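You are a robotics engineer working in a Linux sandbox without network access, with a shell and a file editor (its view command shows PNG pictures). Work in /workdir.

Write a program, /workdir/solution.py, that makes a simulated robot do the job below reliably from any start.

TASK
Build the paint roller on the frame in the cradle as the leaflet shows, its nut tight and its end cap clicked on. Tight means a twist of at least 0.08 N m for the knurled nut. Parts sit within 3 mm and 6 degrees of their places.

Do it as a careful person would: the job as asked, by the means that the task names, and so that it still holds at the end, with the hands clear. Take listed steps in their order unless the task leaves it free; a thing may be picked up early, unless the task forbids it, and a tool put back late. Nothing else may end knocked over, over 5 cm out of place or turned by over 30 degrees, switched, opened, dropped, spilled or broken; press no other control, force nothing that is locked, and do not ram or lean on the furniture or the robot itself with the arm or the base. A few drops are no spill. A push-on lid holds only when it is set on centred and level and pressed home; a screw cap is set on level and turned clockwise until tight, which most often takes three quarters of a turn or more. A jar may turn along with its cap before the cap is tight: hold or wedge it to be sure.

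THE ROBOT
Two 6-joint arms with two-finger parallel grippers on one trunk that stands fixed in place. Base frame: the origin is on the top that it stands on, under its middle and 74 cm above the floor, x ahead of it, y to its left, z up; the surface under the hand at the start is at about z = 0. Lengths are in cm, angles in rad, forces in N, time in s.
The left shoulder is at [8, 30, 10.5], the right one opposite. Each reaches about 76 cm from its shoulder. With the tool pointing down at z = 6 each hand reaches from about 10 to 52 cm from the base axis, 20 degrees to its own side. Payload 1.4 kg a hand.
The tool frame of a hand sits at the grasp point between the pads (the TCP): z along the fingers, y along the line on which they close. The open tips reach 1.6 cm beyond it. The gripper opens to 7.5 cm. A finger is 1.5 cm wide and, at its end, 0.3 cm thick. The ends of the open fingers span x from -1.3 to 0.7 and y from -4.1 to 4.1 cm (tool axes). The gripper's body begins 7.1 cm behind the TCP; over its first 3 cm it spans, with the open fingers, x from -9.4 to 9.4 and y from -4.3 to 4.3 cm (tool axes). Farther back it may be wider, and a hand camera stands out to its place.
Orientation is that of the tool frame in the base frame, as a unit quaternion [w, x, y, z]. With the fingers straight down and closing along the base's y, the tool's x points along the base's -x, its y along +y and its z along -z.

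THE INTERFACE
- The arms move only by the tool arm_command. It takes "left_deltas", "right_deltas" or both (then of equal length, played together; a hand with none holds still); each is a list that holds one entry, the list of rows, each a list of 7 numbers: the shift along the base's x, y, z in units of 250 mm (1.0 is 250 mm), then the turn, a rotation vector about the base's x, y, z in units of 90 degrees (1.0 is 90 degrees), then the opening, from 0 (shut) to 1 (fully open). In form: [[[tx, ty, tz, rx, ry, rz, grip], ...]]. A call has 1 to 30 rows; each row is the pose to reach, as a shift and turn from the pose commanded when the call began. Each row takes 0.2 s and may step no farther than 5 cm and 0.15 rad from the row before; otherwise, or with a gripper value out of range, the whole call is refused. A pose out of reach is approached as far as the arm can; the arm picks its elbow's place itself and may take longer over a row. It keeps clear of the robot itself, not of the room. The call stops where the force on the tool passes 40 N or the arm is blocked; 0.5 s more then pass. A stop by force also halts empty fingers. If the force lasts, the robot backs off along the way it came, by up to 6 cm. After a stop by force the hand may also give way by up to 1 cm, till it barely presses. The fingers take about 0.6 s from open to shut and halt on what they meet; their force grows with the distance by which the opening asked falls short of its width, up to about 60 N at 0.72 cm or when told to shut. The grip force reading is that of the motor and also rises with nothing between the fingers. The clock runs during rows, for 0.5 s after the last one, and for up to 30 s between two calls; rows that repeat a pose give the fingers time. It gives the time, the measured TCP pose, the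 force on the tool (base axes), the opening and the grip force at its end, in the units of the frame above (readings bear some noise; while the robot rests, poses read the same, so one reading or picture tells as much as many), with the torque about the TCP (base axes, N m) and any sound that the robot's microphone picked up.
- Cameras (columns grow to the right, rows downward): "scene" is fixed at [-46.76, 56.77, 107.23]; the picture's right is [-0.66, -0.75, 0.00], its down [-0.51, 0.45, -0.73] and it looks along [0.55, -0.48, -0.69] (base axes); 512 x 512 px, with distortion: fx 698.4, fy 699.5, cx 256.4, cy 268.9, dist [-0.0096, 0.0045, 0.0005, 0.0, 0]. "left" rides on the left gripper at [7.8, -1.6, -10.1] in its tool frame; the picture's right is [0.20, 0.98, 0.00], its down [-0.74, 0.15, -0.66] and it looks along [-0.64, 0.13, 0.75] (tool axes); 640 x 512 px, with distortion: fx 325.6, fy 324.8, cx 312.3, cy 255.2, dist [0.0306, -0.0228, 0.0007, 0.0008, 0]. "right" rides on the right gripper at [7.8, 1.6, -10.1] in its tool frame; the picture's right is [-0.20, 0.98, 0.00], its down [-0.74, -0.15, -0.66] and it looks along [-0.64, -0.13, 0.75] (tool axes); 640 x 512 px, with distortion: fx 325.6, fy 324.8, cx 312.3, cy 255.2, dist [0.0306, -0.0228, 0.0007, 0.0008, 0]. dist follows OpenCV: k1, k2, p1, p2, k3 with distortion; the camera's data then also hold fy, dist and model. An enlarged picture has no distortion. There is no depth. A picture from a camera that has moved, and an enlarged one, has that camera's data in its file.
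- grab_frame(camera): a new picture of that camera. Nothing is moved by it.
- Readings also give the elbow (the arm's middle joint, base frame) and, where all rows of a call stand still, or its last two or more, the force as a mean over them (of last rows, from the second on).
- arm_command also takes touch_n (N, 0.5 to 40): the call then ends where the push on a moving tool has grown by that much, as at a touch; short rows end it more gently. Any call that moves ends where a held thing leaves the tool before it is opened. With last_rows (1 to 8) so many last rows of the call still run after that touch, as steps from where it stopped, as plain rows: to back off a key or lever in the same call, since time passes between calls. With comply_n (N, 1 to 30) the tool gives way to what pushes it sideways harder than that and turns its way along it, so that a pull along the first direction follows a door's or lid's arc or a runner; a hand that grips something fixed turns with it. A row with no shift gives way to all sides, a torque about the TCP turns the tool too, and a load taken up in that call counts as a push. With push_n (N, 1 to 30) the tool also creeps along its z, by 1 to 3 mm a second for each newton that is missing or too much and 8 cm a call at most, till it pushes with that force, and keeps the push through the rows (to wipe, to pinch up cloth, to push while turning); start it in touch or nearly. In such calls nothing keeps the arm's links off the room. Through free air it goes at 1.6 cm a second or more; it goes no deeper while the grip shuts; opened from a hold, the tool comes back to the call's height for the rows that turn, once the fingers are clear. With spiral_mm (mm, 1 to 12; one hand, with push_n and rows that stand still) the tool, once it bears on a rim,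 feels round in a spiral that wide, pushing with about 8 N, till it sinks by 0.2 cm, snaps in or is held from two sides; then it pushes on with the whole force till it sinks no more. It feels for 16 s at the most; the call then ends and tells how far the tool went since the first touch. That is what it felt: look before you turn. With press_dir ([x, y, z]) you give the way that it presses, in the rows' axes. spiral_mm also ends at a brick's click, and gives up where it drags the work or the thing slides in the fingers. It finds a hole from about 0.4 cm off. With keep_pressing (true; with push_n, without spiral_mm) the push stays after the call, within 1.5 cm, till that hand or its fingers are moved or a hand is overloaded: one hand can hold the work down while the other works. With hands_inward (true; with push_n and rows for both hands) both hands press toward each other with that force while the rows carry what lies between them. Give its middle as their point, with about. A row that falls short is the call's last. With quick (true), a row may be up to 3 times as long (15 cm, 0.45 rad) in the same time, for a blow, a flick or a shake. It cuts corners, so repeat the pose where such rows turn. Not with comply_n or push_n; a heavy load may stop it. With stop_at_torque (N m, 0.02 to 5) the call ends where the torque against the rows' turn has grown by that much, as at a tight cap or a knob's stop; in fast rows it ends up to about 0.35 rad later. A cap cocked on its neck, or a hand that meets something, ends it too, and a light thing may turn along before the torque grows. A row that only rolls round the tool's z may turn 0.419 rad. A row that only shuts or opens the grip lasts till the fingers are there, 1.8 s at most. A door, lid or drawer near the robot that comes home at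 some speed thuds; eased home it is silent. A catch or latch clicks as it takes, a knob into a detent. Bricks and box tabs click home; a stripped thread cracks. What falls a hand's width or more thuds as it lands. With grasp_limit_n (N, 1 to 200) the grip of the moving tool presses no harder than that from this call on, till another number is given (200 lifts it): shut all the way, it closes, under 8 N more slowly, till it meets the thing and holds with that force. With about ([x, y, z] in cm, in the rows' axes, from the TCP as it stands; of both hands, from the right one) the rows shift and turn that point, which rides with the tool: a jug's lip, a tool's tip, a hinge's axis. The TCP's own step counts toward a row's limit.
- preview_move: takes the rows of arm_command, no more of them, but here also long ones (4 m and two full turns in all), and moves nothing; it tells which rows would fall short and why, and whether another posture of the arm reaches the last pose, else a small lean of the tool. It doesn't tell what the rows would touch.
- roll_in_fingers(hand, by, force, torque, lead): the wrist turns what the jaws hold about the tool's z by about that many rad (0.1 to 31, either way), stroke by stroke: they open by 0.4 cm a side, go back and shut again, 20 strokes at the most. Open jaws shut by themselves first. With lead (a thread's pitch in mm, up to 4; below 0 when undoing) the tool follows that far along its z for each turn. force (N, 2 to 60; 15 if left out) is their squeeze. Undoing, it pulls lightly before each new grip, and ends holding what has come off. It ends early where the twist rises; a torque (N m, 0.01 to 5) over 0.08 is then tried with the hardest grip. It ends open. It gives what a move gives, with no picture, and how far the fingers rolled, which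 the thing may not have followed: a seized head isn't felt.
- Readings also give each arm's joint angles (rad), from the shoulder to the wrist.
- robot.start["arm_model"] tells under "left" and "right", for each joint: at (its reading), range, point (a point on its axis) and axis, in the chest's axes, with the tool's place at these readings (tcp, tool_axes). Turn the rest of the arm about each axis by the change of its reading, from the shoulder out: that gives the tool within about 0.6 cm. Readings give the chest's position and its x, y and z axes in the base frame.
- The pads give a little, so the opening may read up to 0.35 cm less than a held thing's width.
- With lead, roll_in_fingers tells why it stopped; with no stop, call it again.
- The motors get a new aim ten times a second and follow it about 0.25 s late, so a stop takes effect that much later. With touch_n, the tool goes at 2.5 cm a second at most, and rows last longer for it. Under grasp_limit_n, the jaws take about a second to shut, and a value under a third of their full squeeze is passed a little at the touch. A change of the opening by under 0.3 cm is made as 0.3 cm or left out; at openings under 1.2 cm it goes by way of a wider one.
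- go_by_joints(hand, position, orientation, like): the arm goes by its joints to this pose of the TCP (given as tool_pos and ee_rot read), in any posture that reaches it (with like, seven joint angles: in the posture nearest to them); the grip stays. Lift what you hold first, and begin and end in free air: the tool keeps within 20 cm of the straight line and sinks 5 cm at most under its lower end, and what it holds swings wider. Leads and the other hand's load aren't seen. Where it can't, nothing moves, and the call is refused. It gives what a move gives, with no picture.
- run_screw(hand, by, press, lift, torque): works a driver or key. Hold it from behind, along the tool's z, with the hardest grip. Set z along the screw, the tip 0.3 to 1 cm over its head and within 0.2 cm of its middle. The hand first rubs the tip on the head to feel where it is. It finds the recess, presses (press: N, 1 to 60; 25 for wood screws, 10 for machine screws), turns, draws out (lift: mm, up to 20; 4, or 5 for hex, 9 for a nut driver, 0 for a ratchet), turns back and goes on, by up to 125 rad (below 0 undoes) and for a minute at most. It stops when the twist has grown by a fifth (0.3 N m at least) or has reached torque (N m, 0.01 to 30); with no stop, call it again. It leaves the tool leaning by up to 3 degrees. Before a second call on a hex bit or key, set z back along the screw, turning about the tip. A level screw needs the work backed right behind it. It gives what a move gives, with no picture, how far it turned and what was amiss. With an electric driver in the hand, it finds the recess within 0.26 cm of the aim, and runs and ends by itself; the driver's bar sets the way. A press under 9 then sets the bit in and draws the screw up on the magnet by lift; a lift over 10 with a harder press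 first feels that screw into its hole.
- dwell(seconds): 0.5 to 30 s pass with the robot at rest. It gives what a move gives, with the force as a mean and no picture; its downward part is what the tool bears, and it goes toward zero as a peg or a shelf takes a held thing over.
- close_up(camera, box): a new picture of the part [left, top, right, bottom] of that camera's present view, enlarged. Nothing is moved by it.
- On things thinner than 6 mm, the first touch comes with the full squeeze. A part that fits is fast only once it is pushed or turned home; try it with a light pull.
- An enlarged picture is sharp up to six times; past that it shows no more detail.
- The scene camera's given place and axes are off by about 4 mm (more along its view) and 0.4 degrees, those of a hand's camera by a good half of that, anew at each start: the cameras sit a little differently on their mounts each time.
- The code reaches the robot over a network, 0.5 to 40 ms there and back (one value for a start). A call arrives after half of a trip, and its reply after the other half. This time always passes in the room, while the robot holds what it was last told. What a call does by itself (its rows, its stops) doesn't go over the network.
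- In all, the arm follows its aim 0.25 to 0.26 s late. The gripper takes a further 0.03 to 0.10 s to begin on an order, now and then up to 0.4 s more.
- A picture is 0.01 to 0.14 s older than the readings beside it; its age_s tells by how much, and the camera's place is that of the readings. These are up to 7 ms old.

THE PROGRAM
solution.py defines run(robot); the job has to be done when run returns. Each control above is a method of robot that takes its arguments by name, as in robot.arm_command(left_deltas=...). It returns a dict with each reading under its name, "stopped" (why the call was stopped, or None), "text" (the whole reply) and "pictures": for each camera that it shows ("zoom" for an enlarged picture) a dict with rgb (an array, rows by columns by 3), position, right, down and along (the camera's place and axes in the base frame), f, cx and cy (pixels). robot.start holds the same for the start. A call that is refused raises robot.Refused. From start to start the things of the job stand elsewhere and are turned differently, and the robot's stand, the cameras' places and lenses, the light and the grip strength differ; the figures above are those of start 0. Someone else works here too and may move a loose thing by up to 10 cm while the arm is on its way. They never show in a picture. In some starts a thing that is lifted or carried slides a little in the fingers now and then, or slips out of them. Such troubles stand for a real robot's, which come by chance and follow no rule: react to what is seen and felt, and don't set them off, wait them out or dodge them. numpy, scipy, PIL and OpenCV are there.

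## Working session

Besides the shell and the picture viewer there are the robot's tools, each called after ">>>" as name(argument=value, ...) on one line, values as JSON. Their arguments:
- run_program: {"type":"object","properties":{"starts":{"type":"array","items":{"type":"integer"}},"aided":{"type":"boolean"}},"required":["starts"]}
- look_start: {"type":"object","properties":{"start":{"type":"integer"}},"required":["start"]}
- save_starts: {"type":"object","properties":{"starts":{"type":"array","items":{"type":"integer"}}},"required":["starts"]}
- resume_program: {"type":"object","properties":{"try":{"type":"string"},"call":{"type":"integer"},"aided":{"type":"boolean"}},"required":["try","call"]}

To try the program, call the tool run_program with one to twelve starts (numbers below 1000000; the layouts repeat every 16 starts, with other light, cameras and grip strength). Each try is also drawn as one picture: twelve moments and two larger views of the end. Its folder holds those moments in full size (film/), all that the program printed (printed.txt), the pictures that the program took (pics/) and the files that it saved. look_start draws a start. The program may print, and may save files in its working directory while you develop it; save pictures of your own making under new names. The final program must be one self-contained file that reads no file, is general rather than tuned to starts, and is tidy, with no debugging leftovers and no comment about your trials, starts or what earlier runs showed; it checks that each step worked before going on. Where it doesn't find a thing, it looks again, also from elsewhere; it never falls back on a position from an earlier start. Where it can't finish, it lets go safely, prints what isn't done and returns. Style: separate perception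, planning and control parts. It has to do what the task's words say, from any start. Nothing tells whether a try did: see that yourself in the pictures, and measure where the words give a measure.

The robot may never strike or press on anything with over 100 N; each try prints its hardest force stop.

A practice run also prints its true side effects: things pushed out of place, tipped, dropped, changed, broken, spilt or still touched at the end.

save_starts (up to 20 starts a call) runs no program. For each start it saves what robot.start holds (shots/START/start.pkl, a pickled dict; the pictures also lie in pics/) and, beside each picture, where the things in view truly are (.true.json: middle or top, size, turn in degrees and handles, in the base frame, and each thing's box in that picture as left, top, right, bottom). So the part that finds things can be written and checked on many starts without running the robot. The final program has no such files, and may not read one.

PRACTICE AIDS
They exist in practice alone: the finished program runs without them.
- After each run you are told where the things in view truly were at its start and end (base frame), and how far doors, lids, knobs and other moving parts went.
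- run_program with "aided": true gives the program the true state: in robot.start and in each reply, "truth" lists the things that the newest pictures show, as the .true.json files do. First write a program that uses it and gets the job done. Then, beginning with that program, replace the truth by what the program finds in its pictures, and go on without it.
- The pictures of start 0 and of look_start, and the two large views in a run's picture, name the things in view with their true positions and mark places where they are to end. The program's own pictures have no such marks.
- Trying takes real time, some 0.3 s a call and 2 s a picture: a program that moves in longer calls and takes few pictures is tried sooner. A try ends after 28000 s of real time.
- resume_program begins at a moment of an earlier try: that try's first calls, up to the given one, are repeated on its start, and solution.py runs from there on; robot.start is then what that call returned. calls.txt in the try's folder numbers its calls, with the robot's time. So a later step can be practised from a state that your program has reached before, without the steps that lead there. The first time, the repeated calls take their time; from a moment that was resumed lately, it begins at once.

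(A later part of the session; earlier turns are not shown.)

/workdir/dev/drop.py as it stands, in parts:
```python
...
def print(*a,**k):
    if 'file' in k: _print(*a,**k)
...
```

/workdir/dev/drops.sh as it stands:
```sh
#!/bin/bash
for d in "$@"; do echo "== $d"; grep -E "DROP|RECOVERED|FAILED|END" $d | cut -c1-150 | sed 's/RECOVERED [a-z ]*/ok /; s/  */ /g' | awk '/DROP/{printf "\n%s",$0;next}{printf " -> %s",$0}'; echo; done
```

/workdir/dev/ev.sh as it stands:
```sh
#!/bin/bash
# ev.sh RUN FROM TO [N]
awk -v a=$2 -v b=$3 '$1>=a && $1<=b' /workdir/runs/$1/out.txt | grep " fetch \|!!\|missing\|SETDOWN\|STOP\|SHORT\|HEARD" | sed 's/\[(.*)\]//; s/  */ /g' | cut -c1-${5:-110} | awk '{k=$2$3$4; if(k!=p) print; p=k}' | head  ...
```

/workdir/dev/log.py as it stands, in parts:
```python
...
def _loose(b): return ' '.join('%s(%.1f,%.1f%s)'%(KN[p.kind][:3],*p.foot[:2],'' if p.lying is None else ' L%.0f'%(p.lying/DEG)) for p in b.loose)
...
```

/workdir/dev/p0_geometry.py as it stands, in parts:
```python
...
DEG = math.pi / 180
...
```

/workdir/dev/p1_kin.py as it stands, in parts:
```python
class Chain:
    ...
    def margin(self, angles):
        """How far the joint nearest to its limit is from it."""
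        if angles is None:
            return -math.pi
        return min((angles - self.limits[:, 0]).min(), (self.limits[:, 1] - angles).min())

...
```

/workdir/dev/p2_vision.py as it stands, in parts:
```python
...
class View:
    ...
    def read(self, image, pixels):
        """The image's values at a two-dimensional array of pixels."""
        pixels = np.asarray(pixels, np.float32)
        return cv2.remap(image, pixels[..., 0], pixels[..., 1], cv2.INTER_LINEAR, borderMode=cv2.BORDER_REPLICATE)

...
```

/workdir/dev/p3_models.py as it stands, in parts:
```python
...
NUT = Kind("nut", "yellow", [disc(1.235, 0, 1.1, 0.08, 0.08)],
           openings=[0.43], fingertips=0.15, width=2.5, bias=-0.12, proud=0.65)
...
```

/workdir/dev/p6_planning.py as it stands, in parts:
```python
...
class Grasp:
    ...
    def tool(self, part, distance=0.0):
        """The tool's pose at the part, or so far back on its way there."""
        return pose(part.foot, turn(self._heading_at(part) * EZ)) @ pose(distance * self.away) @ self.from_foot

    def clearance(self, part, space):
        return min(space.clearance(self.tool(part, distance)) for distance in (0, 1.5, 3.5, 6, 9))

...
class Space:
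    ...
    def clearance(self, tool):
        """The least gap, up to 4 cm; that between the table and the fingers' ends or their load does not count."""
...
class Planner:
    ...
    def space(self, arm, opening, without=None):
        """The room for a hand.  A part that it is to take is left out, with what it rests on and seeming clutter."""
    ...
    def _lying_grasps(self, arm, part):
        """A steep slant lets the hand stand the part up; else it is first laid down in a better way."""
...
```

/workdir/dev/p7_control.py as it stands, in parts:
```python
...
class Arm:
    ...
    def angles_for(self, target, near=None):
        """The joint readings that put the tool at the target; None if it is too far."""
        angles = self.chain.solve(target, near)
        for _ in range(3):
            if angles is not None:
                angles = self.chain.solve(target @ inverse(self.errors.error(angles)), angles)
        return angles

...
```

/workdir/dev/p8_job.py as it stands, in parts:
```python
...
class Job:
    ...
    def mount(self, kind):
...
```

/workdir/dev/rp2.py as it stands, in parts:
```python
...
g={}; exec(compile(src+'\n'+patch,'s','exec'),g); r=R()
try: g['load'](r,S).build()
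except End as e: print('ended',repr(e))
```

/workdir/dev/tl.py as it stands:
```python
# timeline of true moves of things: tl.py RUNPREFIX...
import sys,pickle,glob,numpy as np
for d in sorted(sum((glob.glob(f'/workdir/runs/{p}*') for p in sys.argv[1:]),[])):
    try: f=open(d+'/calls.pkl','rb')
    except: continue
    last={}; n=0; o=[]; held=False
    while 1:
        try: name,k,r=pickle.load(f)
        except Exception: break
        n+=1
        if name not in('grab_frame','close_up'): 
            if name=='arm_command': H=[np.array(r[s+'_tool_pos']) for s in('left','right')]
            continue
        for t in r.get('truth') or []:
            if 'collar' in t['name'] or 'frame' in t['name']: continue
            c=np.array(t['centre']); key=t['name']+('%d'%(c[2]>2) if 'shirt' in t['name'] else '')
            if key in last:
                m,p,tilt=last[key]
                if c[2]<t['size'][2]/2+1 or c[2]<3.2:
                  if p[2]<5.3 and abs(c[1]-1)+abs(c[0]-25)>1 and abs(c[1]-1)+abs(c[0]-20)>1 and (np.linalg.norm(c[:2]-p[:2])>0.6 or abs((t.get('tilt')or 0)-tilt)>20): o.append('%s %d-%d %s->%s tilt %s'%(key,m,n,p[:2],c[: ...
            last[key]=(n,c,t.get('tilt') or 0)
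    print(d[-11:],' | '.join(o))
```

>>> run_program(starts=[0,2,5,8,10,11], aided=true)

```text
start 0: the program ran to its end; ended at 1530 s after 784 calls; force stops 0; side effects: none; picture: runs/036_start0/film.png
truly, at the start (base frame, cm): spindle collar middle [19.7, 16.4, 0.5], turned 11.0 degrees; spindle collar middle [36.9, 7.0, 0.5], turned 168.0 degrees; flanged roller hub middle [41.7, -11.3, 0.9], turned -9.0 degrees; roller cage middle [9.2, 3.6, 2.4], turned -167.0 degrees; plain roller hub middle [9.5, -8.4, 0.7], turned 111.0 degrees; roller sleeve middle [26.9, 20.6, 5.1], turned -8.0 degrees; knurled nut middle [20.1, 9.8, 0.6], turned -65.0 degrees; roller end cap middle [24.4, -11.2, 0.6], turned -60.0 degrees; folded teal t-shirt middle [33.7, 42.5, 3.1], turned -89.0 degrees; folded teal t-shirt middle [34.0, 42.9, 1.0], turned -91.0 degrees; roller frame middle [36.2, 1.0, 9.3], turned 0.0 degrees; leaflet middle [64.0, 3.4, 13.3], turned -87.0 degrees
truly, at the end (base frame, cm): spindle collar middle [40.0, 24.8, 0.5], turned 77.0 degrees; flanged roller hub middle [40.3, 12.7, 0.9], turned 45.0 degrees; roller cage middle [5.3, 17.2, 1.8], turned 123.0 degrees; plain roller hub middle [9.5, -8.4, 0.7], turned 111.0 degrees; roller sleeve middle [32.0, 18.5, 5.1], turned -8.0 degrees; knurled nut middle [25.7, 32.8, 1.2], turned 80.0 degrees; roller end cap middle [34.1, -21.6, 0.6], turned -52.0 degrees; folded teal t-shirt middle [33.5, 42.7, 3.1], turned -90.0 degrees; folded teal t-shirt middle [34.0, 43.0, 1.0], turned -92.0 degrees; roller frame middle [36.1, 1.0, 9.3], turned 0.0 degrees

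start 2: the program ran to its end; ended at 1200 s after 793 calls; force stops 0; side effects: none; picture: runs/036_start2/film.png
truly, at the start (base frame, cm): spindle collar middle [19.5, -6.2, 0.5], turned -13.0 degrees; spindle collar middle [15.6, 21.5, 0.5], turned -89.0 degrees; flanged roller hub middle [37.1, -12.5, 0.9], turned -171.0 degrees; roller cage middle [31.8, 10.2, 2.4], turned -46.0 degrees; plain roller hub middle [28.6, -7.3, 0.7], turned 63.0 degrees; roller sleeve middle [12.0, -5.7, 5.1], turned -65.0 degrees; knurled nut middle [9.8, -16.7, 0.6], turned 90.0 degrees; roller end cap middle [40.1, -25.9, 0.6], turned 158.0 degrees; folded teal t-shirt middle [28.7, 42.5, 3.1], turned -89.0 degrees; folded teal t-shirt middle [29.0, 42.9, 1.0], turned -91.0 degrees; leaflet middle [57.2, 5.7, 13.3], turned -99.0 degrees; roller frame middle [31.2, 1.0, 9.3], turned 0.0 degrees
truly, at the end (base frame, cm):

start 5: the program ran to its end; ended at 2054 s after 975 calls; force stops 0; side effects: roller cage on the floor; picture: runs/036_start5/film.png
truly, at the start (base frame, cm): spindle collar middle [35.6, 21.5, 0.5], turned 178.0 degrees; spindle collar middle [25.4, -14.9, 0.5], turned 24.0 degrees; flanged roller hub middle [14.3, 5.1, 0.9], turned 94.0 degrees; roller cage middle [38.0, -8.1, 2.4], turned -126.0 degrees; plain roller hub middle [41.8, 8.6, 0.7], turned 79.0 degrees; roller sleeve middle [23.4, 25.0, 5.1], turned -125.0 degrees; knurled nut middle [23.1, 15.0, 0.6], turned -136.0 degrees; roller end cap middle [41.1, -23.6, 0.6], turned -142.0 degrees; folded teal t-shirt middle [33.7, 42.5, 3.1], turned -89.0 degrees; folded teal t-shirt middle [34.0, 42.9, 1.0], turned -91.0 degrees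; roller frame middle [36.2, 1.0, 9.3], turned 0.0 degrees; leaflet middle [64.3, 2.0, 13.3], turned -95.0 degrees
truly, at the end (base frame, cm):

start 8: the program ran to its end; ended at 2058 s after 1038 calls; force stops 0; side effects: none; picture: runs/036_start8/film.png
truly, at the start (base frame, cm): spindle collar middle [27.4, -13.8, 0.5], turned 172.0 degrees; spindle collar middle [17.3, 2.8, 0.5], turned -174.0 degrees; flanged roller hub middle [28.7, 13.3, 0.9], turned -68.0 degrees; roller cage middle [20.4, -11.8, 2.4], turned -100.0 degrees; plain roller hub middle [45.6, 10.2, 0.7], turned -165.0 degrees; roller sleeve middle [41.5, 23.3, 5.1], turned -80.0 degrees; knurled nut middle [13.4, -12.0, 0.6], turned 11.0 degrees; roller end cap middle [29.2, -30.0, 0.6], turned 99.0 degrees; folded teal t-shirt middle [33.7, 42.5, 3.1], turned -89.0 degrees; folded teal t-shirt middle [34.0, 42.9, 1.0], turned -91.0 degrees; roller frame middle [36.2, 1.0, 9.3], turned 0.0 degrees; leaflet middle [62.0, -2.4, 13.3], turned -94.0 degrees
truly, at the end (base frame, cm): spindle collar middle [43.2, 11.1, 0.5], turned 7.0 degrees; flanged roller hub middle [33.0, 13.6, 0.9], turned -144.0 degrees; roller cage middle [38.7, -12.0, 2.4], turned -28.0 degrees; plain roller hub middle [32.2, 31.2, 0.7], turned -149.0 degrees; roller sleeve middle [41.4, 21.6, 5.1], turned -38.0 degrees; knurled nut middle [34.7, -24.3, 0.6], turned -104.0 degrees; roller end cap middle [30.1, 16.6, 0.8], turned -97.0 degrees; folded teal t-shirt middle [35.4, 42.8, 3.1], turned -93.0 degrees; folded teal t-shirt middle [34.9, 46.3, 1.0], turned -90.0 degrees; roller frame middle [36.2, 1.0, 9.3], turned 0.0 degrees

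start 10: the program ran to its end; ended at 1656 s after 1072 calls; force stops 0; side effects: none; picture: runs/036_start10/film.png
truly, at the start (base frame, cm): spindle collar middle [47.6, 18.1, 0.5], turned -155.0 degrees; spindle collar middle [36.7, -10.8, 0.5], turned 10.0 degrees; flanged roller hub middle [32.8, 14.3, 0.9], turned -68.0 degrees; roller cage middle [20.8, 14.2, 2.4], turned 108.0 degrees; plain roller hub middle [25.2, -19.9, 0.7], turned 33.0 degrees; roller sleeve middle [11.6, 8.5, 5.1], turned 107.0 degrees; knurled nut middle [39.2, -6.2, 0.6], turned -10.0 degrees; roller end cap middle [13.1, -1.2, 0.6], turned -151.0 degrees; folded teal t-shirt middle [33.7, 42.5, 3.1], turned -89.0 degrees; folded teal t-shirt middle [34.0, 42.9, 1.0], turned -91.0 degrees; roller frame middle [36.2, 1.0, 9.3], turned 0.0 degrees; leaflet middle [61.7, -0.1, 13.3], turned -88.0 degrees
truly, at the end (base frame, cm): spindle collar middle [47.6, 18.1, 0.5], turned -155.0 degrees; spindle collar middle [36.7, -10.8, 0.5], turned 10.0 degrees; flanged roller hub middle [17.8, 40.9, 0.9], turned 162.0 degrees; roller cage middle [39.6, 23.6, 2.4], turned 90.0 degrees; plain roller hub middle [25.2, -19.9, 0.7], turned 33.0 degrees; roller sleeve middle [26.2, 23.8, 5.1], turned -164.0 degrees; knurled nut middle [67.9, 57.6, 0.8], turned 92.0 degrees; roller end cap middle [37.5, -22.8, 0.6], turned 55.0 degrees; folded teal t-shirt middle [33.7, 42.5, 3.1], turned -89.0 degrees; folded teal t-shirt middle [34.0, 42.9, 1.0], turned -91.0 degrees; roller frame middle [36.1, 1.0, 9.3], turned 0.0 degrees

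start 11: the program ran to its end; ended at 1300 s after 760 calls; force stops 0; side effects: none; picture: runs/036_start11/film.png
truly, at the start (base frame, cm): spindle collar middle [23.9, 17.2, 0.5], turned 154.0 degrees; spindle collar middle [36.9, -6.1, 0.5], turned -124.0 degrees; flanged roller hub middle [35.6, 17.4, 0.9], turned -84.0 degrees; roller cage middle [9.7, 0.8, 2.4], turned -134.0 degrees; plain roller hub middle [22.7, -15.8, 0.7], turned -95.0 degrees; roller sleeve middle [45.4, 16.1, 5.1], turned 138.0 degrees; knurled nut middle [30.7, -7.8, 0.6], turned -108.0 degrees; roller end cap middle [43.7, -18.3, 0.6], turned 104.0 degrees; folded teal t-shirt middle [33.7, 42.5, 3.1], turned -89.0 degrees; folded teal t-shirt middle [34.0, 42.9, 1.0], turned -91.0 degrees; roller frame middle [36.2, 1.0, 9.3], turned 0.0 degrees; leaflet middle [63.1, 5.3, 13.3], turned -86.0 degrees
truly, at the end (base frame, cm):
```

```bash
cd /workdir && bash dev/drops.sh runs/036_*/out.txt | cut -c1-230
```

```text
== runs/036_start0/out.txt

63 DROP sleeve [27.72 11.87 21.82] [([27.9, 12.3, 5.1], 0)] -> 88 ok 48
118 DROP end cap [ 24.26 -10.66 18.47] [([24.7, -10.2, 0.6], 0)] -> 138 ok 43
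191 DROP nut [24.22 1.7 22.01] [([25.7, 32.8, 1.2], 90)] -> 487 FAILED nut too long 342 [([25.7, 32.8, 1.2], 90)]
507 DROP collar [28.47 2.35 22.04] [([19.7, 16.4, 0.5], 0), ([29.1, 8.4, 0.5], 0)] -> 536 ok 49
566 DROP cage [22.83 0.17 21.88] [([5.3, 17.2, 1.8], 90)] -> 719 FAILED cage could not mount the cage 175 [([5.3, 17.2, 1.8], 90)]
739 DROP flanged hub [27.56 -0.77 20.7 ] [([24.7, -4.7, 0.9], 0)] -> 774 ok 55 -> 784 END ['+', '+', 'nut', '+', 'cage', '+']
== runs/036_start10/out.txt

63 DROP cage [22.55 11.98 22.44] [([21.3, 14.8, 1.8], 90)] -> 130 ok 90
160 DROP sleeve [16.7 5.2 21.77] [([16.1, 4.5, 5.1], 0)] -> 180 ok 43
211 DROP end cap [23.14 1.31 20.52] [([19.6, 1.8, 0.6], 0)] -> 245 ok 57
274 DROP flanged hub [27.92 4.58 20.63] [([17.8, 40.9, 0.9], 180)] -> 703 FAILED flanged hub too long 450 [([17.8, 40.9, 0.9], 180)]
723 DROP nut [25.58 1.12 26.06] [([67.9, 57.6, 0.8], 169)] -> 1072 FAILED nut too long 369 [([67.9, 57.6, 0.8], 169)] -> 1072 END ['+', '+', '+', 'flanged hub', 'nut']
== runs/036_start11/out.txt

64 DROP end cap [37.92 -8.86 19.08] [([40.3, -12.3, 0.6], 180)] -> 138 ok 98
169 DROP cage [21.27 0.35 22.24] [([7.7, -0.5, 1.8], 90)] -> 257 FAILED cage could not mount the cage 111 [([7.7, -0.5, 1.8], 90)]
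277 DROP flanged hub [32.68 11.54 19.13] [([35.7, 17.3, 3.9], 0)] -> 353 ok 96
384 DROP sleeve [39.01 8.97 23.35] [([39.1, 9.0, 5.1], 0)] -> 403 ok 42
433 DROP nut [26.51 -1.61 22.1 ] [([26.7, -22.1, 0.6], 180)] -> 468 ok 57
498 DROP plain hub [24.95 -3.7 20.68] [([22.7, -15.8, 0.7], 0)] -> 542 ok 67
598 DROP collar [24.63 2.1 22.13] [([23.9, 17.2, 0.5], 0), ([35.1, -3.7, 0.5], 0)] -> 633 ok 84
662 DROP end cap [24.05 3.58 20.58] [([20.4, 11.4, 0.6], 0)] -> 750 ok 109 -> 760 END ['+', 'cage', '+', '+', '+', '+', '+', '+']
== runs/036_start2/out.txt

63 DROP sleeve [13.92 -3.4 23.01] [([11.4, -10.8, 2.8], 90)] -> 351 FAILED sleeve could not mount the sleeve 311 [([27.7, -20.7, 6.1], 91)]
381 DROP plain hub [24.01 -2.09 22.03] [([31.3, -14.3, 0.7], 180)] -> 400 ok 41
431 DROP collar [19.64 -5.54 22.04] [([19.5, -6.3, 3.5], 0), ([15.6, 21.5, 0.5], 0)] -> 457 ok 49
486 DROP flanged hub [28.46 -2.85 20.03] [([37.1, -12.5, 0.9], 0)] -> 591 ok 127
620 DROP cage [23.35 3.49 21.89] [([31.8, 10.2, 2.4], 0)] -> 735 ok 137
765 DROP end cap [32.51 -7.95 19.6 ] [([40.1, -25.9, 0.6], 0)] -> 783 ok 41 -> 793 END ['sleeve', '+', '+', '+', '+', '+']
== runs/036_start5/out.txt

62 DROP plain hub [25.15 1.07 22.04] [([33.7, 11.0, 1.9], 90)] -> 143 ok 103
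178 DROP sleeve [26.25 9.78 23.09] [([26.7, 10.2, 5.1], 0)] -> 197 ok 46
227 DROP collar [31.6 9.59 22.26] [([30.2, 9.1, 0.5], 180), ([25.4, -14.9, 0.5], 0)] -> 245 ok 40
276 DROP flanged hub [18.98 2.07 20.11] [([18.9, 4.4, 0.9], 0)] -> 296 ok 44
326 DROP nut [23.35 13.46 22.28] [([35.0, 5.5, 1.3], 90)] -> 570 FAILED nut could not mount the nut 266 [([35.0, 5.5, 1.3], 90)]
592 DROP end cap [ 35.73 -11.35 19.35] [([41.1, -23.6, 0.6], 0)] -> 609 ok 38
639 DROP cage [29.51 -2.28 22.22] [([38.0, -8.1, 2.4], 0)] -> 975 FAILED cage too long 357 [([38.0, -8.1, 2.4], 0)] -> 975 END ['+', '+', '+', '+', 'nut', '+', 'cage']
== runs/036_start8/out.txt

63 DROP end cap [27.14 -2.43 20.63] [([24.1, -10.9, 0.6], 180)] -> 164 ok 124
195 DROP collar [23.73 1.48 22.03] [([27.4, -13.8, 0.5], 0), ([11.3, 1.9, 0.5], 180)] -> 232 ok 60
263 DROP sleeve [26.65 3.05 24.87] [([40.3, 11.3, 2.8], 90)] -> 414 ok 174
442 DROP plain hub [31.9 3.13 22.13] [([32.0, 31.5, 0.7], 180)] -> 461 ok 40
530 DROP flanged hub [24.92 3.4 21.32] [([27.3, 10.4, 0.9], 0)] -> 564 ok 56
593 DROP cage [22.57 -4.36 22.73] [([28.8, -8.0, 1.8], 90)] -> 648 ok 77
678 DROP nut [17.04 -6.23 23.06] [([17.6, -5.7, 0.6], 0)] -> 703 ok 48
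733 DROP end cap [29.13 16.89 19.6 ] [([30.1, 16.6, 0.8], 6)] -> 1029 FAILED end cap could not mount the end cap 318 [([30.1, 16.6, 0.8], 6)] -> 1038 END ['+', '+', '+', '+', '+', '+', '+', 'end cap']
```

```bash
cd /workdir; echo S2; bash dev/ev.sh 036_start2 63 355 40 120; echo S5; bash dev/ev.sh 036_start5 326 572 20 150; echo S8;  bash dev/ev.sh 036_start8 733 1030 30 150
```

```text
S2
70 fetch sleeve [ 12.06 -10.07] 1.22 right aside -3 tilt 15 
83 SETDOWN
97 fetch sleeve [ 28.19 -20.05] 0.35 right aside -4 tilt 15 
110 SETDOWN
123 fetch sleeve [ 28.24 -20. ] 0.35 right aside -4 tilt 0 
136 SETDOWN
149 fetch sleeve [ 28.09 -19.96] 0.35 right aside -4 tilt -15 
163 SETDOWN
176 fetch sleeve [ 27.99 -20.03] 0.35 right aside -4 tilt 15 
189 SETDOWN
203 fetch sleeve [ 28.04 -19.93] 0.35 right aside -5 tilt 0 
216 SETDOWN
230 fetch sleeve [ 27.87 -20.02] 0.35 right aside -5 tilt -15 
244 SETDOWN
257 fetch sleeve [ 28. -19.99] 0.35 right aside -4 tilt 15 
270 SETDOWN
284 fetch sleeve [ 28.02 -19.87] 0.35 right aside -5 tilt 0 
297 SETDOWN
310 fetch sleeve [ 28.07 -19.98] 0.35 right aside -4 tilt -15 
324 SETDOWN
338 fetch sleeve [ 27.85 -20.08] 0.35 right aside -4 tilt 15 
351 !! mount could not mount the sleeve
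351 SETDOWN
S5
330 missing ['nut'] col(29.7,9.0) col(26.0,-12.0) fla(34.0,-16.1) cag(37.6,-8.4) pla(30.2,-24.2) sle(32.2,11.8) end(40.7,-23.7)
334 missing ['nut'] col(29.5,9.1) pla(30.2,-24.1) sle(32.1,11.9) col(26.0,-12.0) fla(34.0,-16.0) cag(37.6,-8.4) end(40.7,-23.7)
340 missing ['nut'] col(29.5,9.2) pla(30.2,-24.1) col(26.0,-12.0) sle(32.0,11.9) fla(33.9,-16.1) cag(37.6,-8.4) end(40.6,-23.6)
343 missing ['nut'] pla(30.2,-24.1) col(26.0,-12.0) fla(34.0,-16.0) col(29.5,9.2) sle(32.0,11.9) cag(37.6,-8.4) end(40.6,-23.6)
349 missing ['nut'] pla(30.1,-24.1) col(26.0,-12.0) sle(32.0,11.9) fla(34.0,-16.0) col(29.4,9.1) end(40.6,-23.6) cag(37.6,-8.4)
355 missing ['nut'] sle(32.0,11.9) pla(30.1,-24.1) col(26.0,-12.0) col(29.4,9.1) fla(34.0,-16.0) end(40.6,-23.5) cag(37.6,-8.4)
361 missing ['nut'] pla(30.2,-24.1) col(26.0,-12.0) sle(32.0,11.9) col(29.4,9.1) fla(34.0,-16.1) end(40.6,-23.6) cag(37.7,-8.3)
364 missing ['nut'] col(26.0,-12.0) sle(32.0,11.9) pla(30.2,-24.1) fla(34.0,-16.1) col(29.4,9.1) cag(37.7,-8.3) end(40.7,-23.6)
376 missing ['nut'] sle(32.0,11.9) pla(30.2,-24.1) fla(34.1,-16.2) col(26.0,-12.0) cag(37.7,-8.3) col(29.4,9.1) end(40.7,-23.7)
382 missing ['nut'] cag(37.7,-8.3) fla(34.1,-16.2) col(26.0,-12.0) pla(30.2,-24.1) sle(32.0,11.9) end(40.7,-23.8) col(29.4,9.1)
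385 fetch sleeve [31.97 11.93] None left aside 0 tilt 25 
399 SETDOWN
410 fetch sleeve [37.94 16.01] None left aside 0 tilt 25 
424 SETDOWN
436 fetch sleeve [37.99 16.03] None left aside 15 tilt 25 
449 SETDOWN
461 fetch sleeve [37.94 16.06] None left aside -22 tilt 25 
475 SETDOWN
487 fetch collar [29.47 9.15] None left aside 30 tilt 16 
500 SETDOWN
S8
738 fetch end cap [ 30.36 -28.37] None right aside 0 tilt 16 
742 missing ['end cap'] col(42.4,11.5) col(27.0,-13.5) fla(32.0,13.8) cag(38.4,-11.7) pla(31.2,31.6) nut(34.0,-24.0) sle(40.6,21.8)
742 !! fetch it has been moved
747 fetch end cap [ 30.51 -28.09] None right aside 22 tilt 16 
752 missing ['end cap'] nut(34.3,-24.0) col(42.4,11.5) col(27.0,-13.5) fla(32.0,13.7) cag(38.4,-11.7) pla(31.2,31.6) sle(40.5,21.8)
752 !! fetch it has been moved
757 fetch end cap [ 30.73 -28.08] None right aside 45 tilt 16 
762 missing ['end cap'] col(26.9,-13.5) nut(34.5,-23.9) col(42.4,11.5) fla(32.0,13.7) cag(38.4,-11.7) pla(31.2,31.5) sle(40.5,21.8)
762 !! fetch it has been moved
766 missing ['end cap'] col(42.4,11.5) fla(32.0,13.7) pla(31.1,31.5) sle(40.5,21.8) col(26.9,-13.5) cag(38.4,-11.7) nut(34.5,-23.9)
820 !! find it is not to be seen
822 fetch end cap [ 30.79 -27.76] None right aside 68 tilt 16 
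826 missing ['end cap'] cag(38.2,-11.6) nut(34.7,-23.9) col(42.4,11.5) col(26.8,-13.5) fla(32.0,13.7) pla(31.1,31.5) sle(40.6,21.9)
826 !! fetch it has been moved
831 fetch end cap [ 30.43 -28. ] None right aside -105 tilt 16 
836 missing ['end cap'] nut(34.6,-24.1) col(42.4,11.5) col(26.8,-13.5) fla(32.0,13.7) cag(38.2,-11.6) pla(31.1,31.5) sle(40.6,21.8)
836 !! fetch it has been moved
840 missing ['end cap'] col(42.4,11.5) fla(32.0,13.7) pla(31.2,31.5) sle(40.5,21.8) col(26.8,-13.5) cag(38.2,-11.6) nut(34.6,-24.1)
894 !! find it is not to be seen
895 missing ['end cap'] col(42.4,11.5) fla(32.0,13.7) pla(31.1,31.5) sle(40.6,21.9) col(26.9,-13.5) cag(38.2,-11.7) nut(34.6,-24.1)
949 !! find it is not to be seen
950 missing ['end cap'] col(42.4,11.5) fla(32.0,13.7) pla(31.1,31.5) sle(40.6,21.9) col(26.9,-13.5) cag(38.2,-11.7) nut(34.6,-24.1)
1004 !! find it is not to be seen
1006 fetch end cap [ 30.83 -27.68] None right aside 0 tilt 16 
1011 missing ['end cap'] nut(34.6,-24.0) cag(38.1,-11.8) col(42.4,11.5) col(26.9,-13.5) fla(32.0,13.7) pla(31.1,31.5) sle(40.6,21.9)
1011 !! fetch it has been moved
1016 fetch nut [ 34.58 -24.03] None right aside 23 tilt 16 
1020 missing ['end cap'] nut(34.6,-24.0) cag(38.1,-11.7) col(42.4,11.5) col(26.9,-13.5) fla(32.0,13.7) pla(31.1,31.5) sle(40.6,21.8)
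1029 !! mount could not mount the end cap
1029 SETDOWN
```

```bash
cd /workdir && python3 dev/show.py 036_start8 4 737 742 766 770 773 776 779 782 && cp /tmp/a.png /tmp/b.png; grep "   fit cradle" runs/036_start8/out.txt | awk '$1>=734 && $1<=822{printf "%s ",$1}'; echo; grep -v "   fit" runs/036_start2/out.txt | awk '($1>=83 && $1<=112)' | cut -c1-150 | grep -v "SAVED\|missing"; python3 dev/tl.py 036_start8 | cut -c1-900
```

```text
no 742
737 746 752 756 762 766 770 773 776 779 782 785 788 791 797 800 803 806 809 812 815 818 821 
83 fetched right 5.55 [ 4.93  0.03 -0.84] [-0.96 -0.    0.26]
83 SETDOWN
87  go right [ 28.06 -19.93   5.12] miss 0.22 margin 44.29
89  release F [-3.2 -2.3 17. ] M 0.02
93  go right [ 22.97 -39.26  21.09] miss 0.27 margin 13.49
95   PREVIEW right hand would fall short: row 1, 2, 3, 4 (row 1: the arm would meet the robot's body; short by 7.6 cm and 0.367 rad; 
96   PREVIEW right hand would fall short: row 3, 4 (row 3: the arm would meet the robot's body; short by 8.2 cm and 0.0 rad; another 
97 fetch sleeve [ 28.19 -20.05] 0.35 [([28.2, -20.7, 2.8], 90)] right aside -4 tilt 15 
100  go right [ 25.21 -20.98  14.52] miss 0.22 margin 20.05
102   foot sleeve [ 28.5  -20.18   0.22] 0.43 F 1.20
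105   foot sleeve [ 28.18 -20.07   0.24] 0.43 F 1.00
107   foot sleeve [ 28.17 -20.09   0.23] 0.42 F 1.70
110 fetched right 5.51 [ 4.83  0.02 -0.83] [-0.97 -0.    0.26]
110 SETDOWN
/036_start8 roller end cap 58-63 [ 29.3 -30. ]->[ 24.1 -10.9] tilt 180 | roller end cap 164-169 [39.4 13.6]->[29.1 23.9] tilt 1 | flanged roller hub 258-263 [28.7 13.3]->[26.7 13.7] tilt 0 | roller sleeve 365-370 [40.4 24. ]->[37.3 15.9] tilt 90 | roller sleeve 370-374 [37.3 15.9]->[36.9 15. ] tilt 90 | plain roller hub 437-442 [46. 10.]->[32.  31.5] tilt 180 | folded teal t-shirt0 446-453 [34.  42.9]->[34.8 44.9] tilt 0 | folded teal t-shirt0 454-456 [34.8 44.9]->[34.7 45.7] tilt 0 | plain roller hub 461-505 [32.1 31.6]->[31.5 31.6] tilt 179 | plain roller hub 505-511 [31.5 31.6]->[32.2 31.2] tilt 180 | folded teal t-shirt1 505-511 [35.  42.1]->[35.4 42.8] tilt 3 | flanged roller hub 525-530 [26.9 13.5]->[27.3 10.4] tilt 0 | flanged roller hub 564-568 [27.3 10.4]->[32.6 14. ] tilt 1 | roller cage 652-658 [ 38.2 -12.4]->[ 38.7 -12. ] tilt 0 | knurled nut 673-678 [ 13.4 -11.6]->[17.6 -5.7
```

View /tmp/b.png

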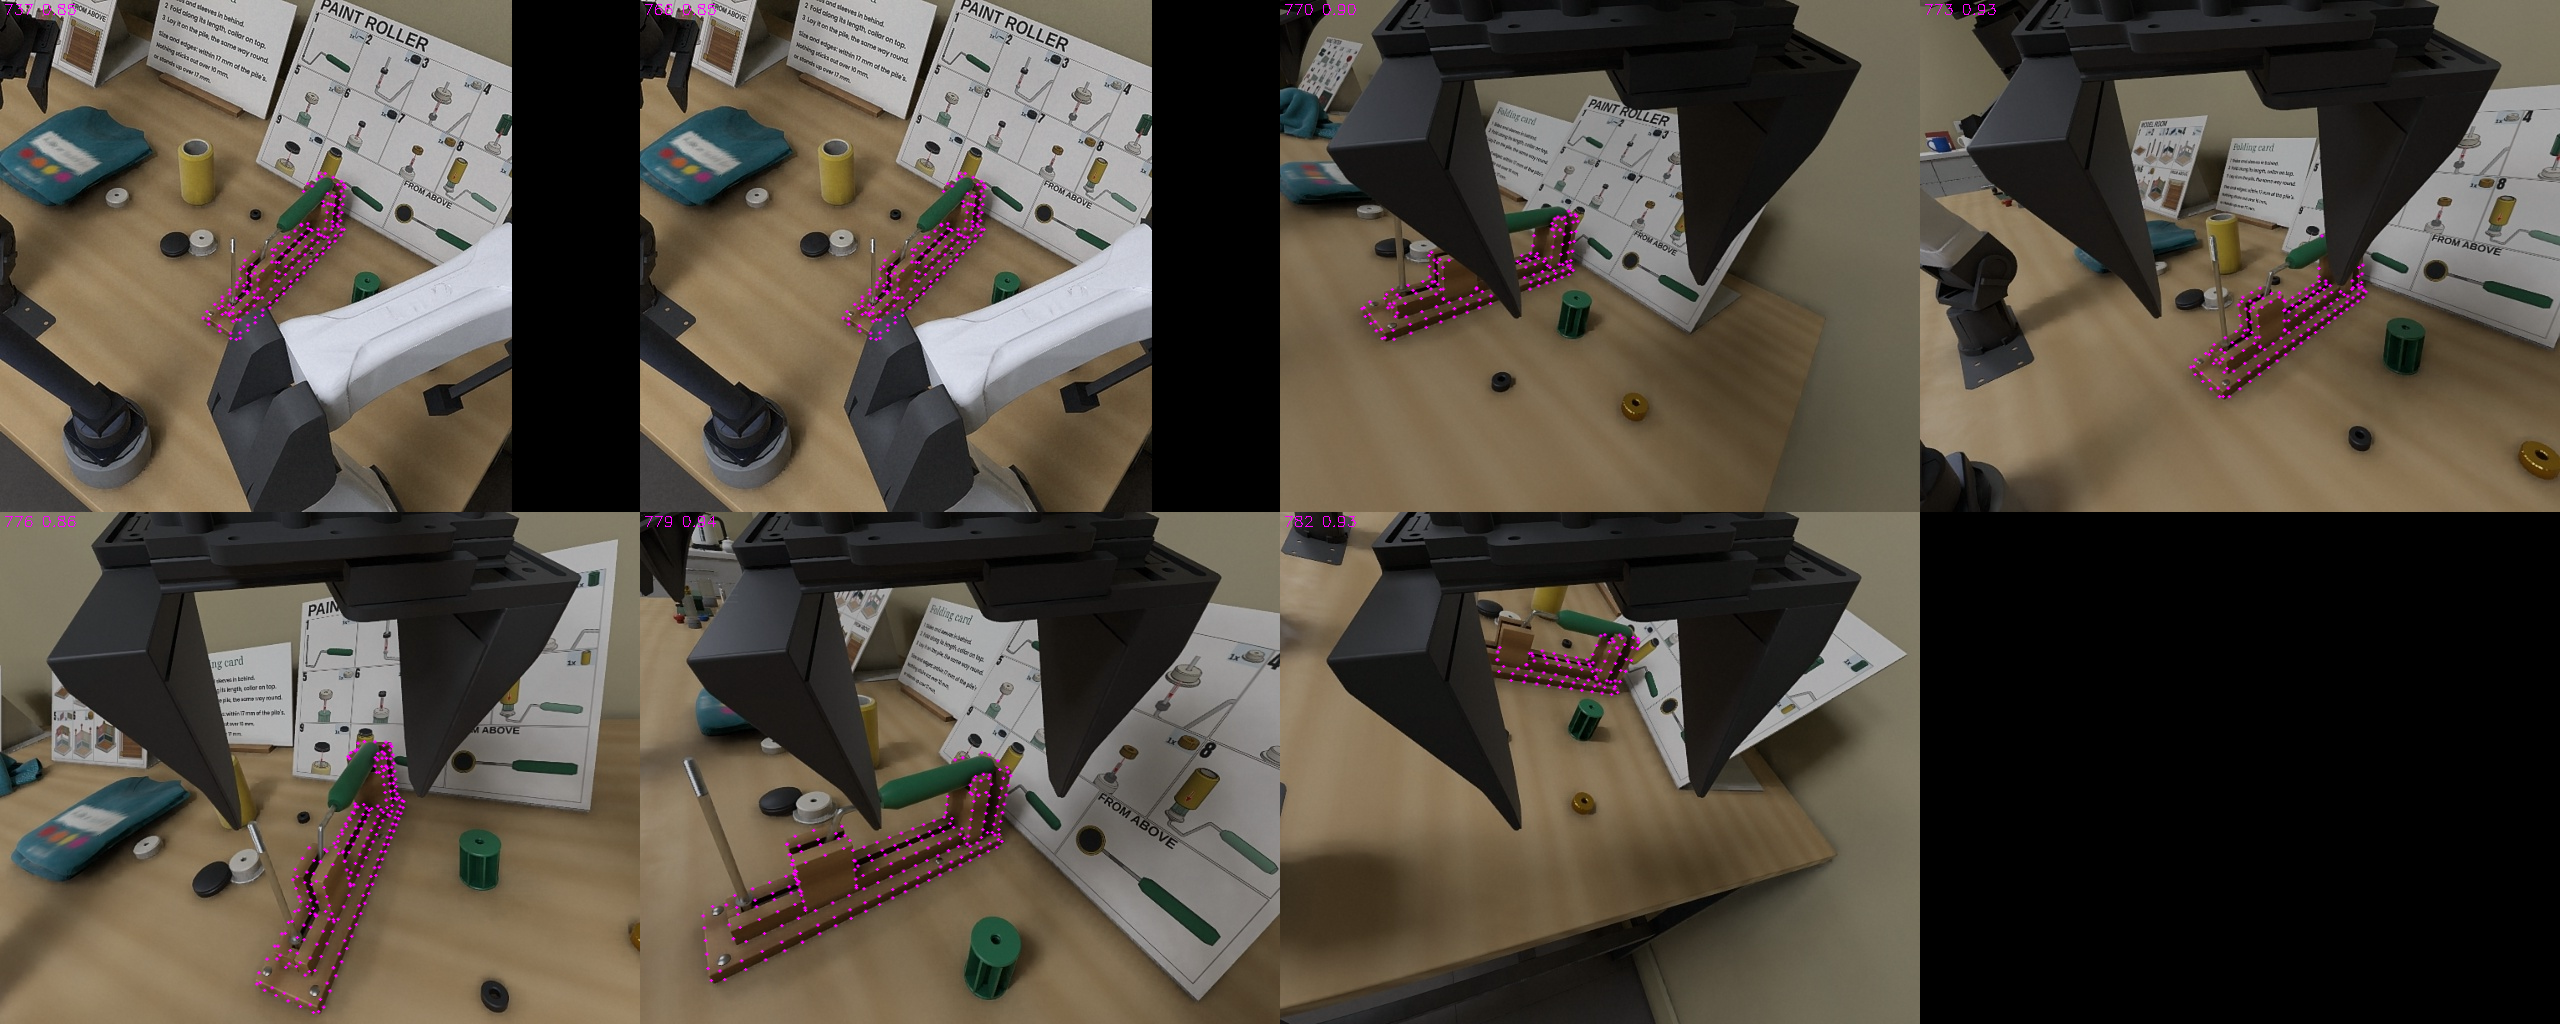

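```bash
cd /workdir && cat > /tmp/h2.py <<'E'
_cg=Job.choose_grasp
def cg(j,part,tried):
    print(N[0],_loose(j.bench)); p=j.planner
    for arm in j.arms[:1]:
        for c,g in p._lying_grasps(arm,part) if part.lying is not None else []:
            sp=p.space(arm,g.opening,part)
            print('%.1f'%c,'ends' if g.by_ends else 'side','head %.0f tilt %.0f'%(g.heading/DEG,g.tilt/DEG),'clr %.2f'%g.clearance(part,sp),'margin %.0f %.0f'%tuple(arm.chain.margin(arm.angles_for(g.tool(part,d)))/DEG for d in (0,g.hover)))
    raise SystemExit
Job.choose_grasp=cg
E
python3 dev/rp2.py runs/036_start5 326 400 /tmp/h2.py 2>&1 | cut -c1-200; python3 dev/show.py 036_start5 4 330 334 337 340 343 346 349 352
```

```text
(no output)
```

```bash
cd /workdir && sed -i "s/^try: g\['load'\](r,S).build()/g['print']=print\ntry: j=g['load'](r,S); g['main'](j) if 'main' in g else j.build()/" dev/rp2.py && cat >> /tmp/h2.py <<'E'
def main(j): j.mount(NUT)
E
python3 dev/rp2.py runs/036_start5 326 400 /tmp/h2.py 2>&1 | cut -c1-200; python3 dev/show.py 036_start5 4 330 334 337 340 343 346 349 352; python3 -c "
import cv2; i=cv2.imread('/tmp/a.png'); cv2.imwrite('/tmp/a.png',cv2.resize(i,None,fx=.7,fy=.7,interpolation=cv2.INTER_AREA))"
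```

```text
384 cag(37.7,-8.3) fla(34.1,-16.2) col(26.0,-12.0) pla(30.2,-24.1) sle(32.0,11.9) end(40.7,-23.8) col(29.4,9.1) nut(34.6,5.5 L60)
0.6 side head 60 tilt 46 clr -1.20 margin -5 -9
3.2 ends head -210 tilt 46 clr -1.19 margin -180 -180
0.6 side head 60 tilt -35 clr -0.96 margin 33 23
2.6 side head 60 tilt 30 clr -1.19 margin 8 5
3.1 ends head -210 tilt 30 clr -1.32 margin -53 -53
2.6 side head 60 tilt 15 clr -1.11 margin 17 15
3.0 ends head -210 tilt 15 clr -1.11 margin -51 -52
2.6 side head 60 tilt 0 clr -1.11 margin 25 24
2.8 ends head -210 tilt 0 clr -1.11 margin -50 -50
2.6 side head 60 tilt -15 clr -1.15 margin 30 26
0.5 side head -120 tilt 46 clr -1.17 margin 22 16
2.3 ends head -30 tilt 46 clr -1.20 margin 35 33
0.5 side head -120 tilt -35 clr -1.19 margin 15 6
2.5 side head -120 tilt 30 clr -1.17 margin 32 24
2.1 ends head -30 tilt 30 clr -1.13 margin 54 54
2.5 side head -120 tilt 15 clr -1.20 margin 33 25
2.0 ends head -30 tilt 15 clr -1.18 margin 48 40
2.5 side head -120 tilt 0 clr -1.17 margin 30 22
1.9 ends head -30 tilt 0 clr -1.17 margin 26 18
2.5 side head -120 tilt -15 clr -1.39 margin 26 17
```

View /tmp/a.png

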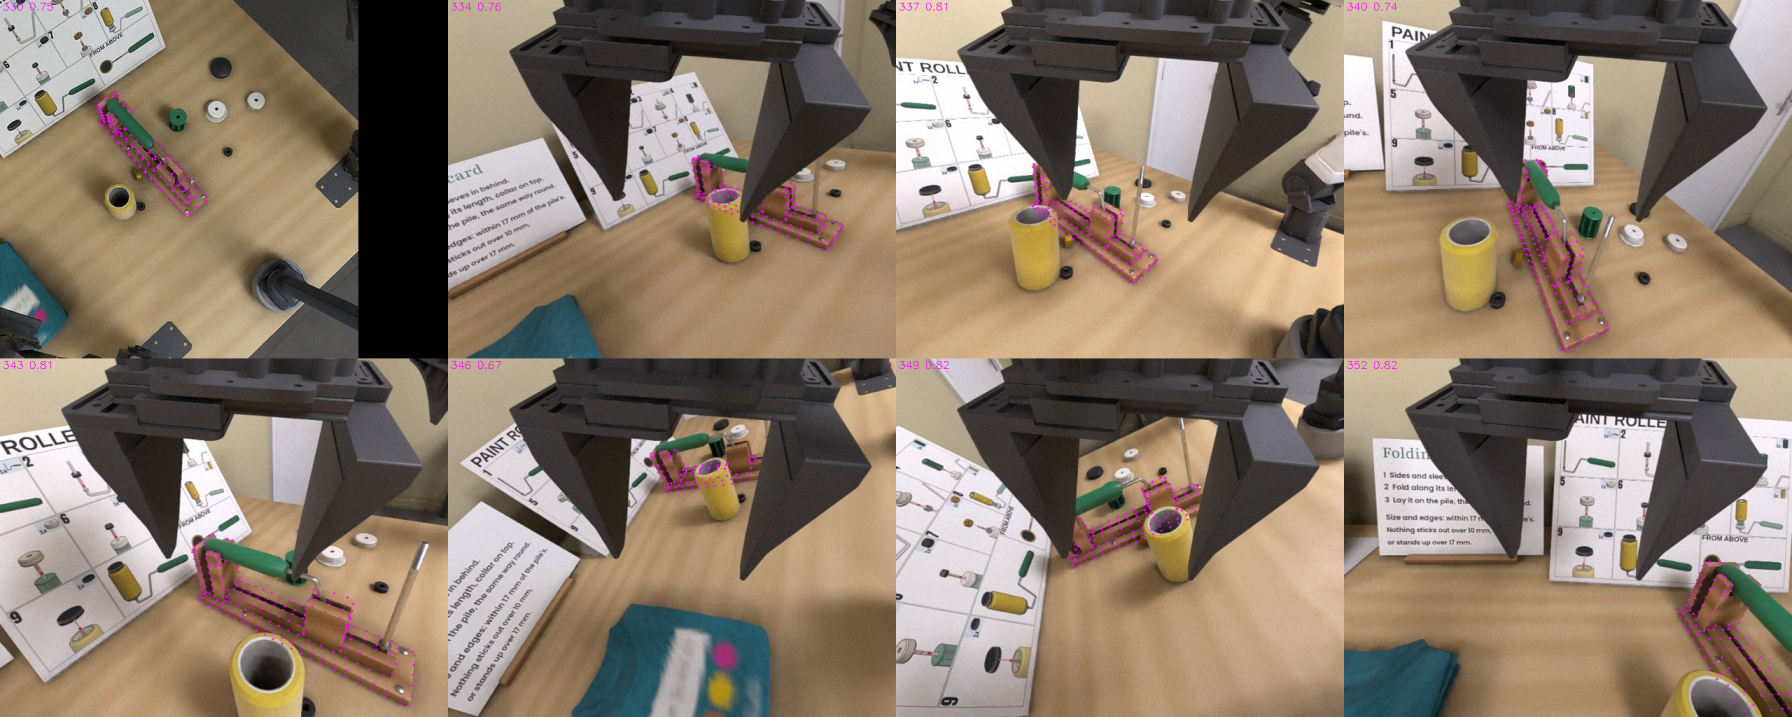

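```bash
cd /workdir && python3 - <<'E'
import glob,re,numpy as np,math
R=[]
for d in sorted(glob.glob('runs/02[7-9]_*')+glob.glob('runs/03*_*')):
    try: L=open(d+'/out.txt').read().split('\n')
    except: continue
    for l in L:
        m=re.match(r'(\d+) fetch ([a-z ]+) \[\s*(-?[\d.]+)\s+(-?[\d.]+)\s*\] (-?[\d.]+) .* (left|right) aside (-?\d+) tilt (-?\d+)',l)
        if m:
            s=1 if m[6]=='left' else -1; R.append((m[2][:4],round(math.dist((float(m[3]),float(m[4])),(8,30*s))),s*int(m[7]),int(m[8])))
for t in (46,-35): print(t,sorted({r[:3] for r in R if r[3]==t},key=lambda r:r[1]))
print('flat',sorted({r[:3] for r in R if r[3] not in(46,-35)},key=lambda r:r[1]))
E
```

```text
46 [('cage', 20, -37), ('cage', 21, -45), ('slee', 25, 67), ('cage', 26, 41), ('slee', 26, -43), ('cage', 29, 1), ('cage', 29, 39), ('cage', 30, -55), ('cage', 31, 0), ('plai', 32, 35), ('cage', 32, -23), ('cage', 33, 50), ('cage', 33, 1), ('cage', 33, 0), ('cage', 34, -47), ('cage', 35, -38), ('cage', 35, 7), ('slee', 36, -71), ('cage', 36, -33), ('cage', 43, 19), ('cage', 44, -66), ('nut', 52, 68)]
-35 [('slee', 10, -56), ('cage', 20, 34), ('cage', 24, 38), ('cage', 30, 65), ('slee', 32, 96)]
flat [('cage', 16, 55), ('cage', 16, -21), ('slee', 20, 3), ('cage', 21, -5), ('slee', 22, 4), ('slee', 22, 5), ('slee', 23, 4), ('cage', 25, 8), ('cage', 25, 21), ('cage', 26, 2), ('cage', 27, -2), ('cage', 31, 107), ('cage', 33, -40), ('cage', 34, -3), ('cage', 39, 0), ('cage', 40, -44), ('cage', 43, -42)]
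```

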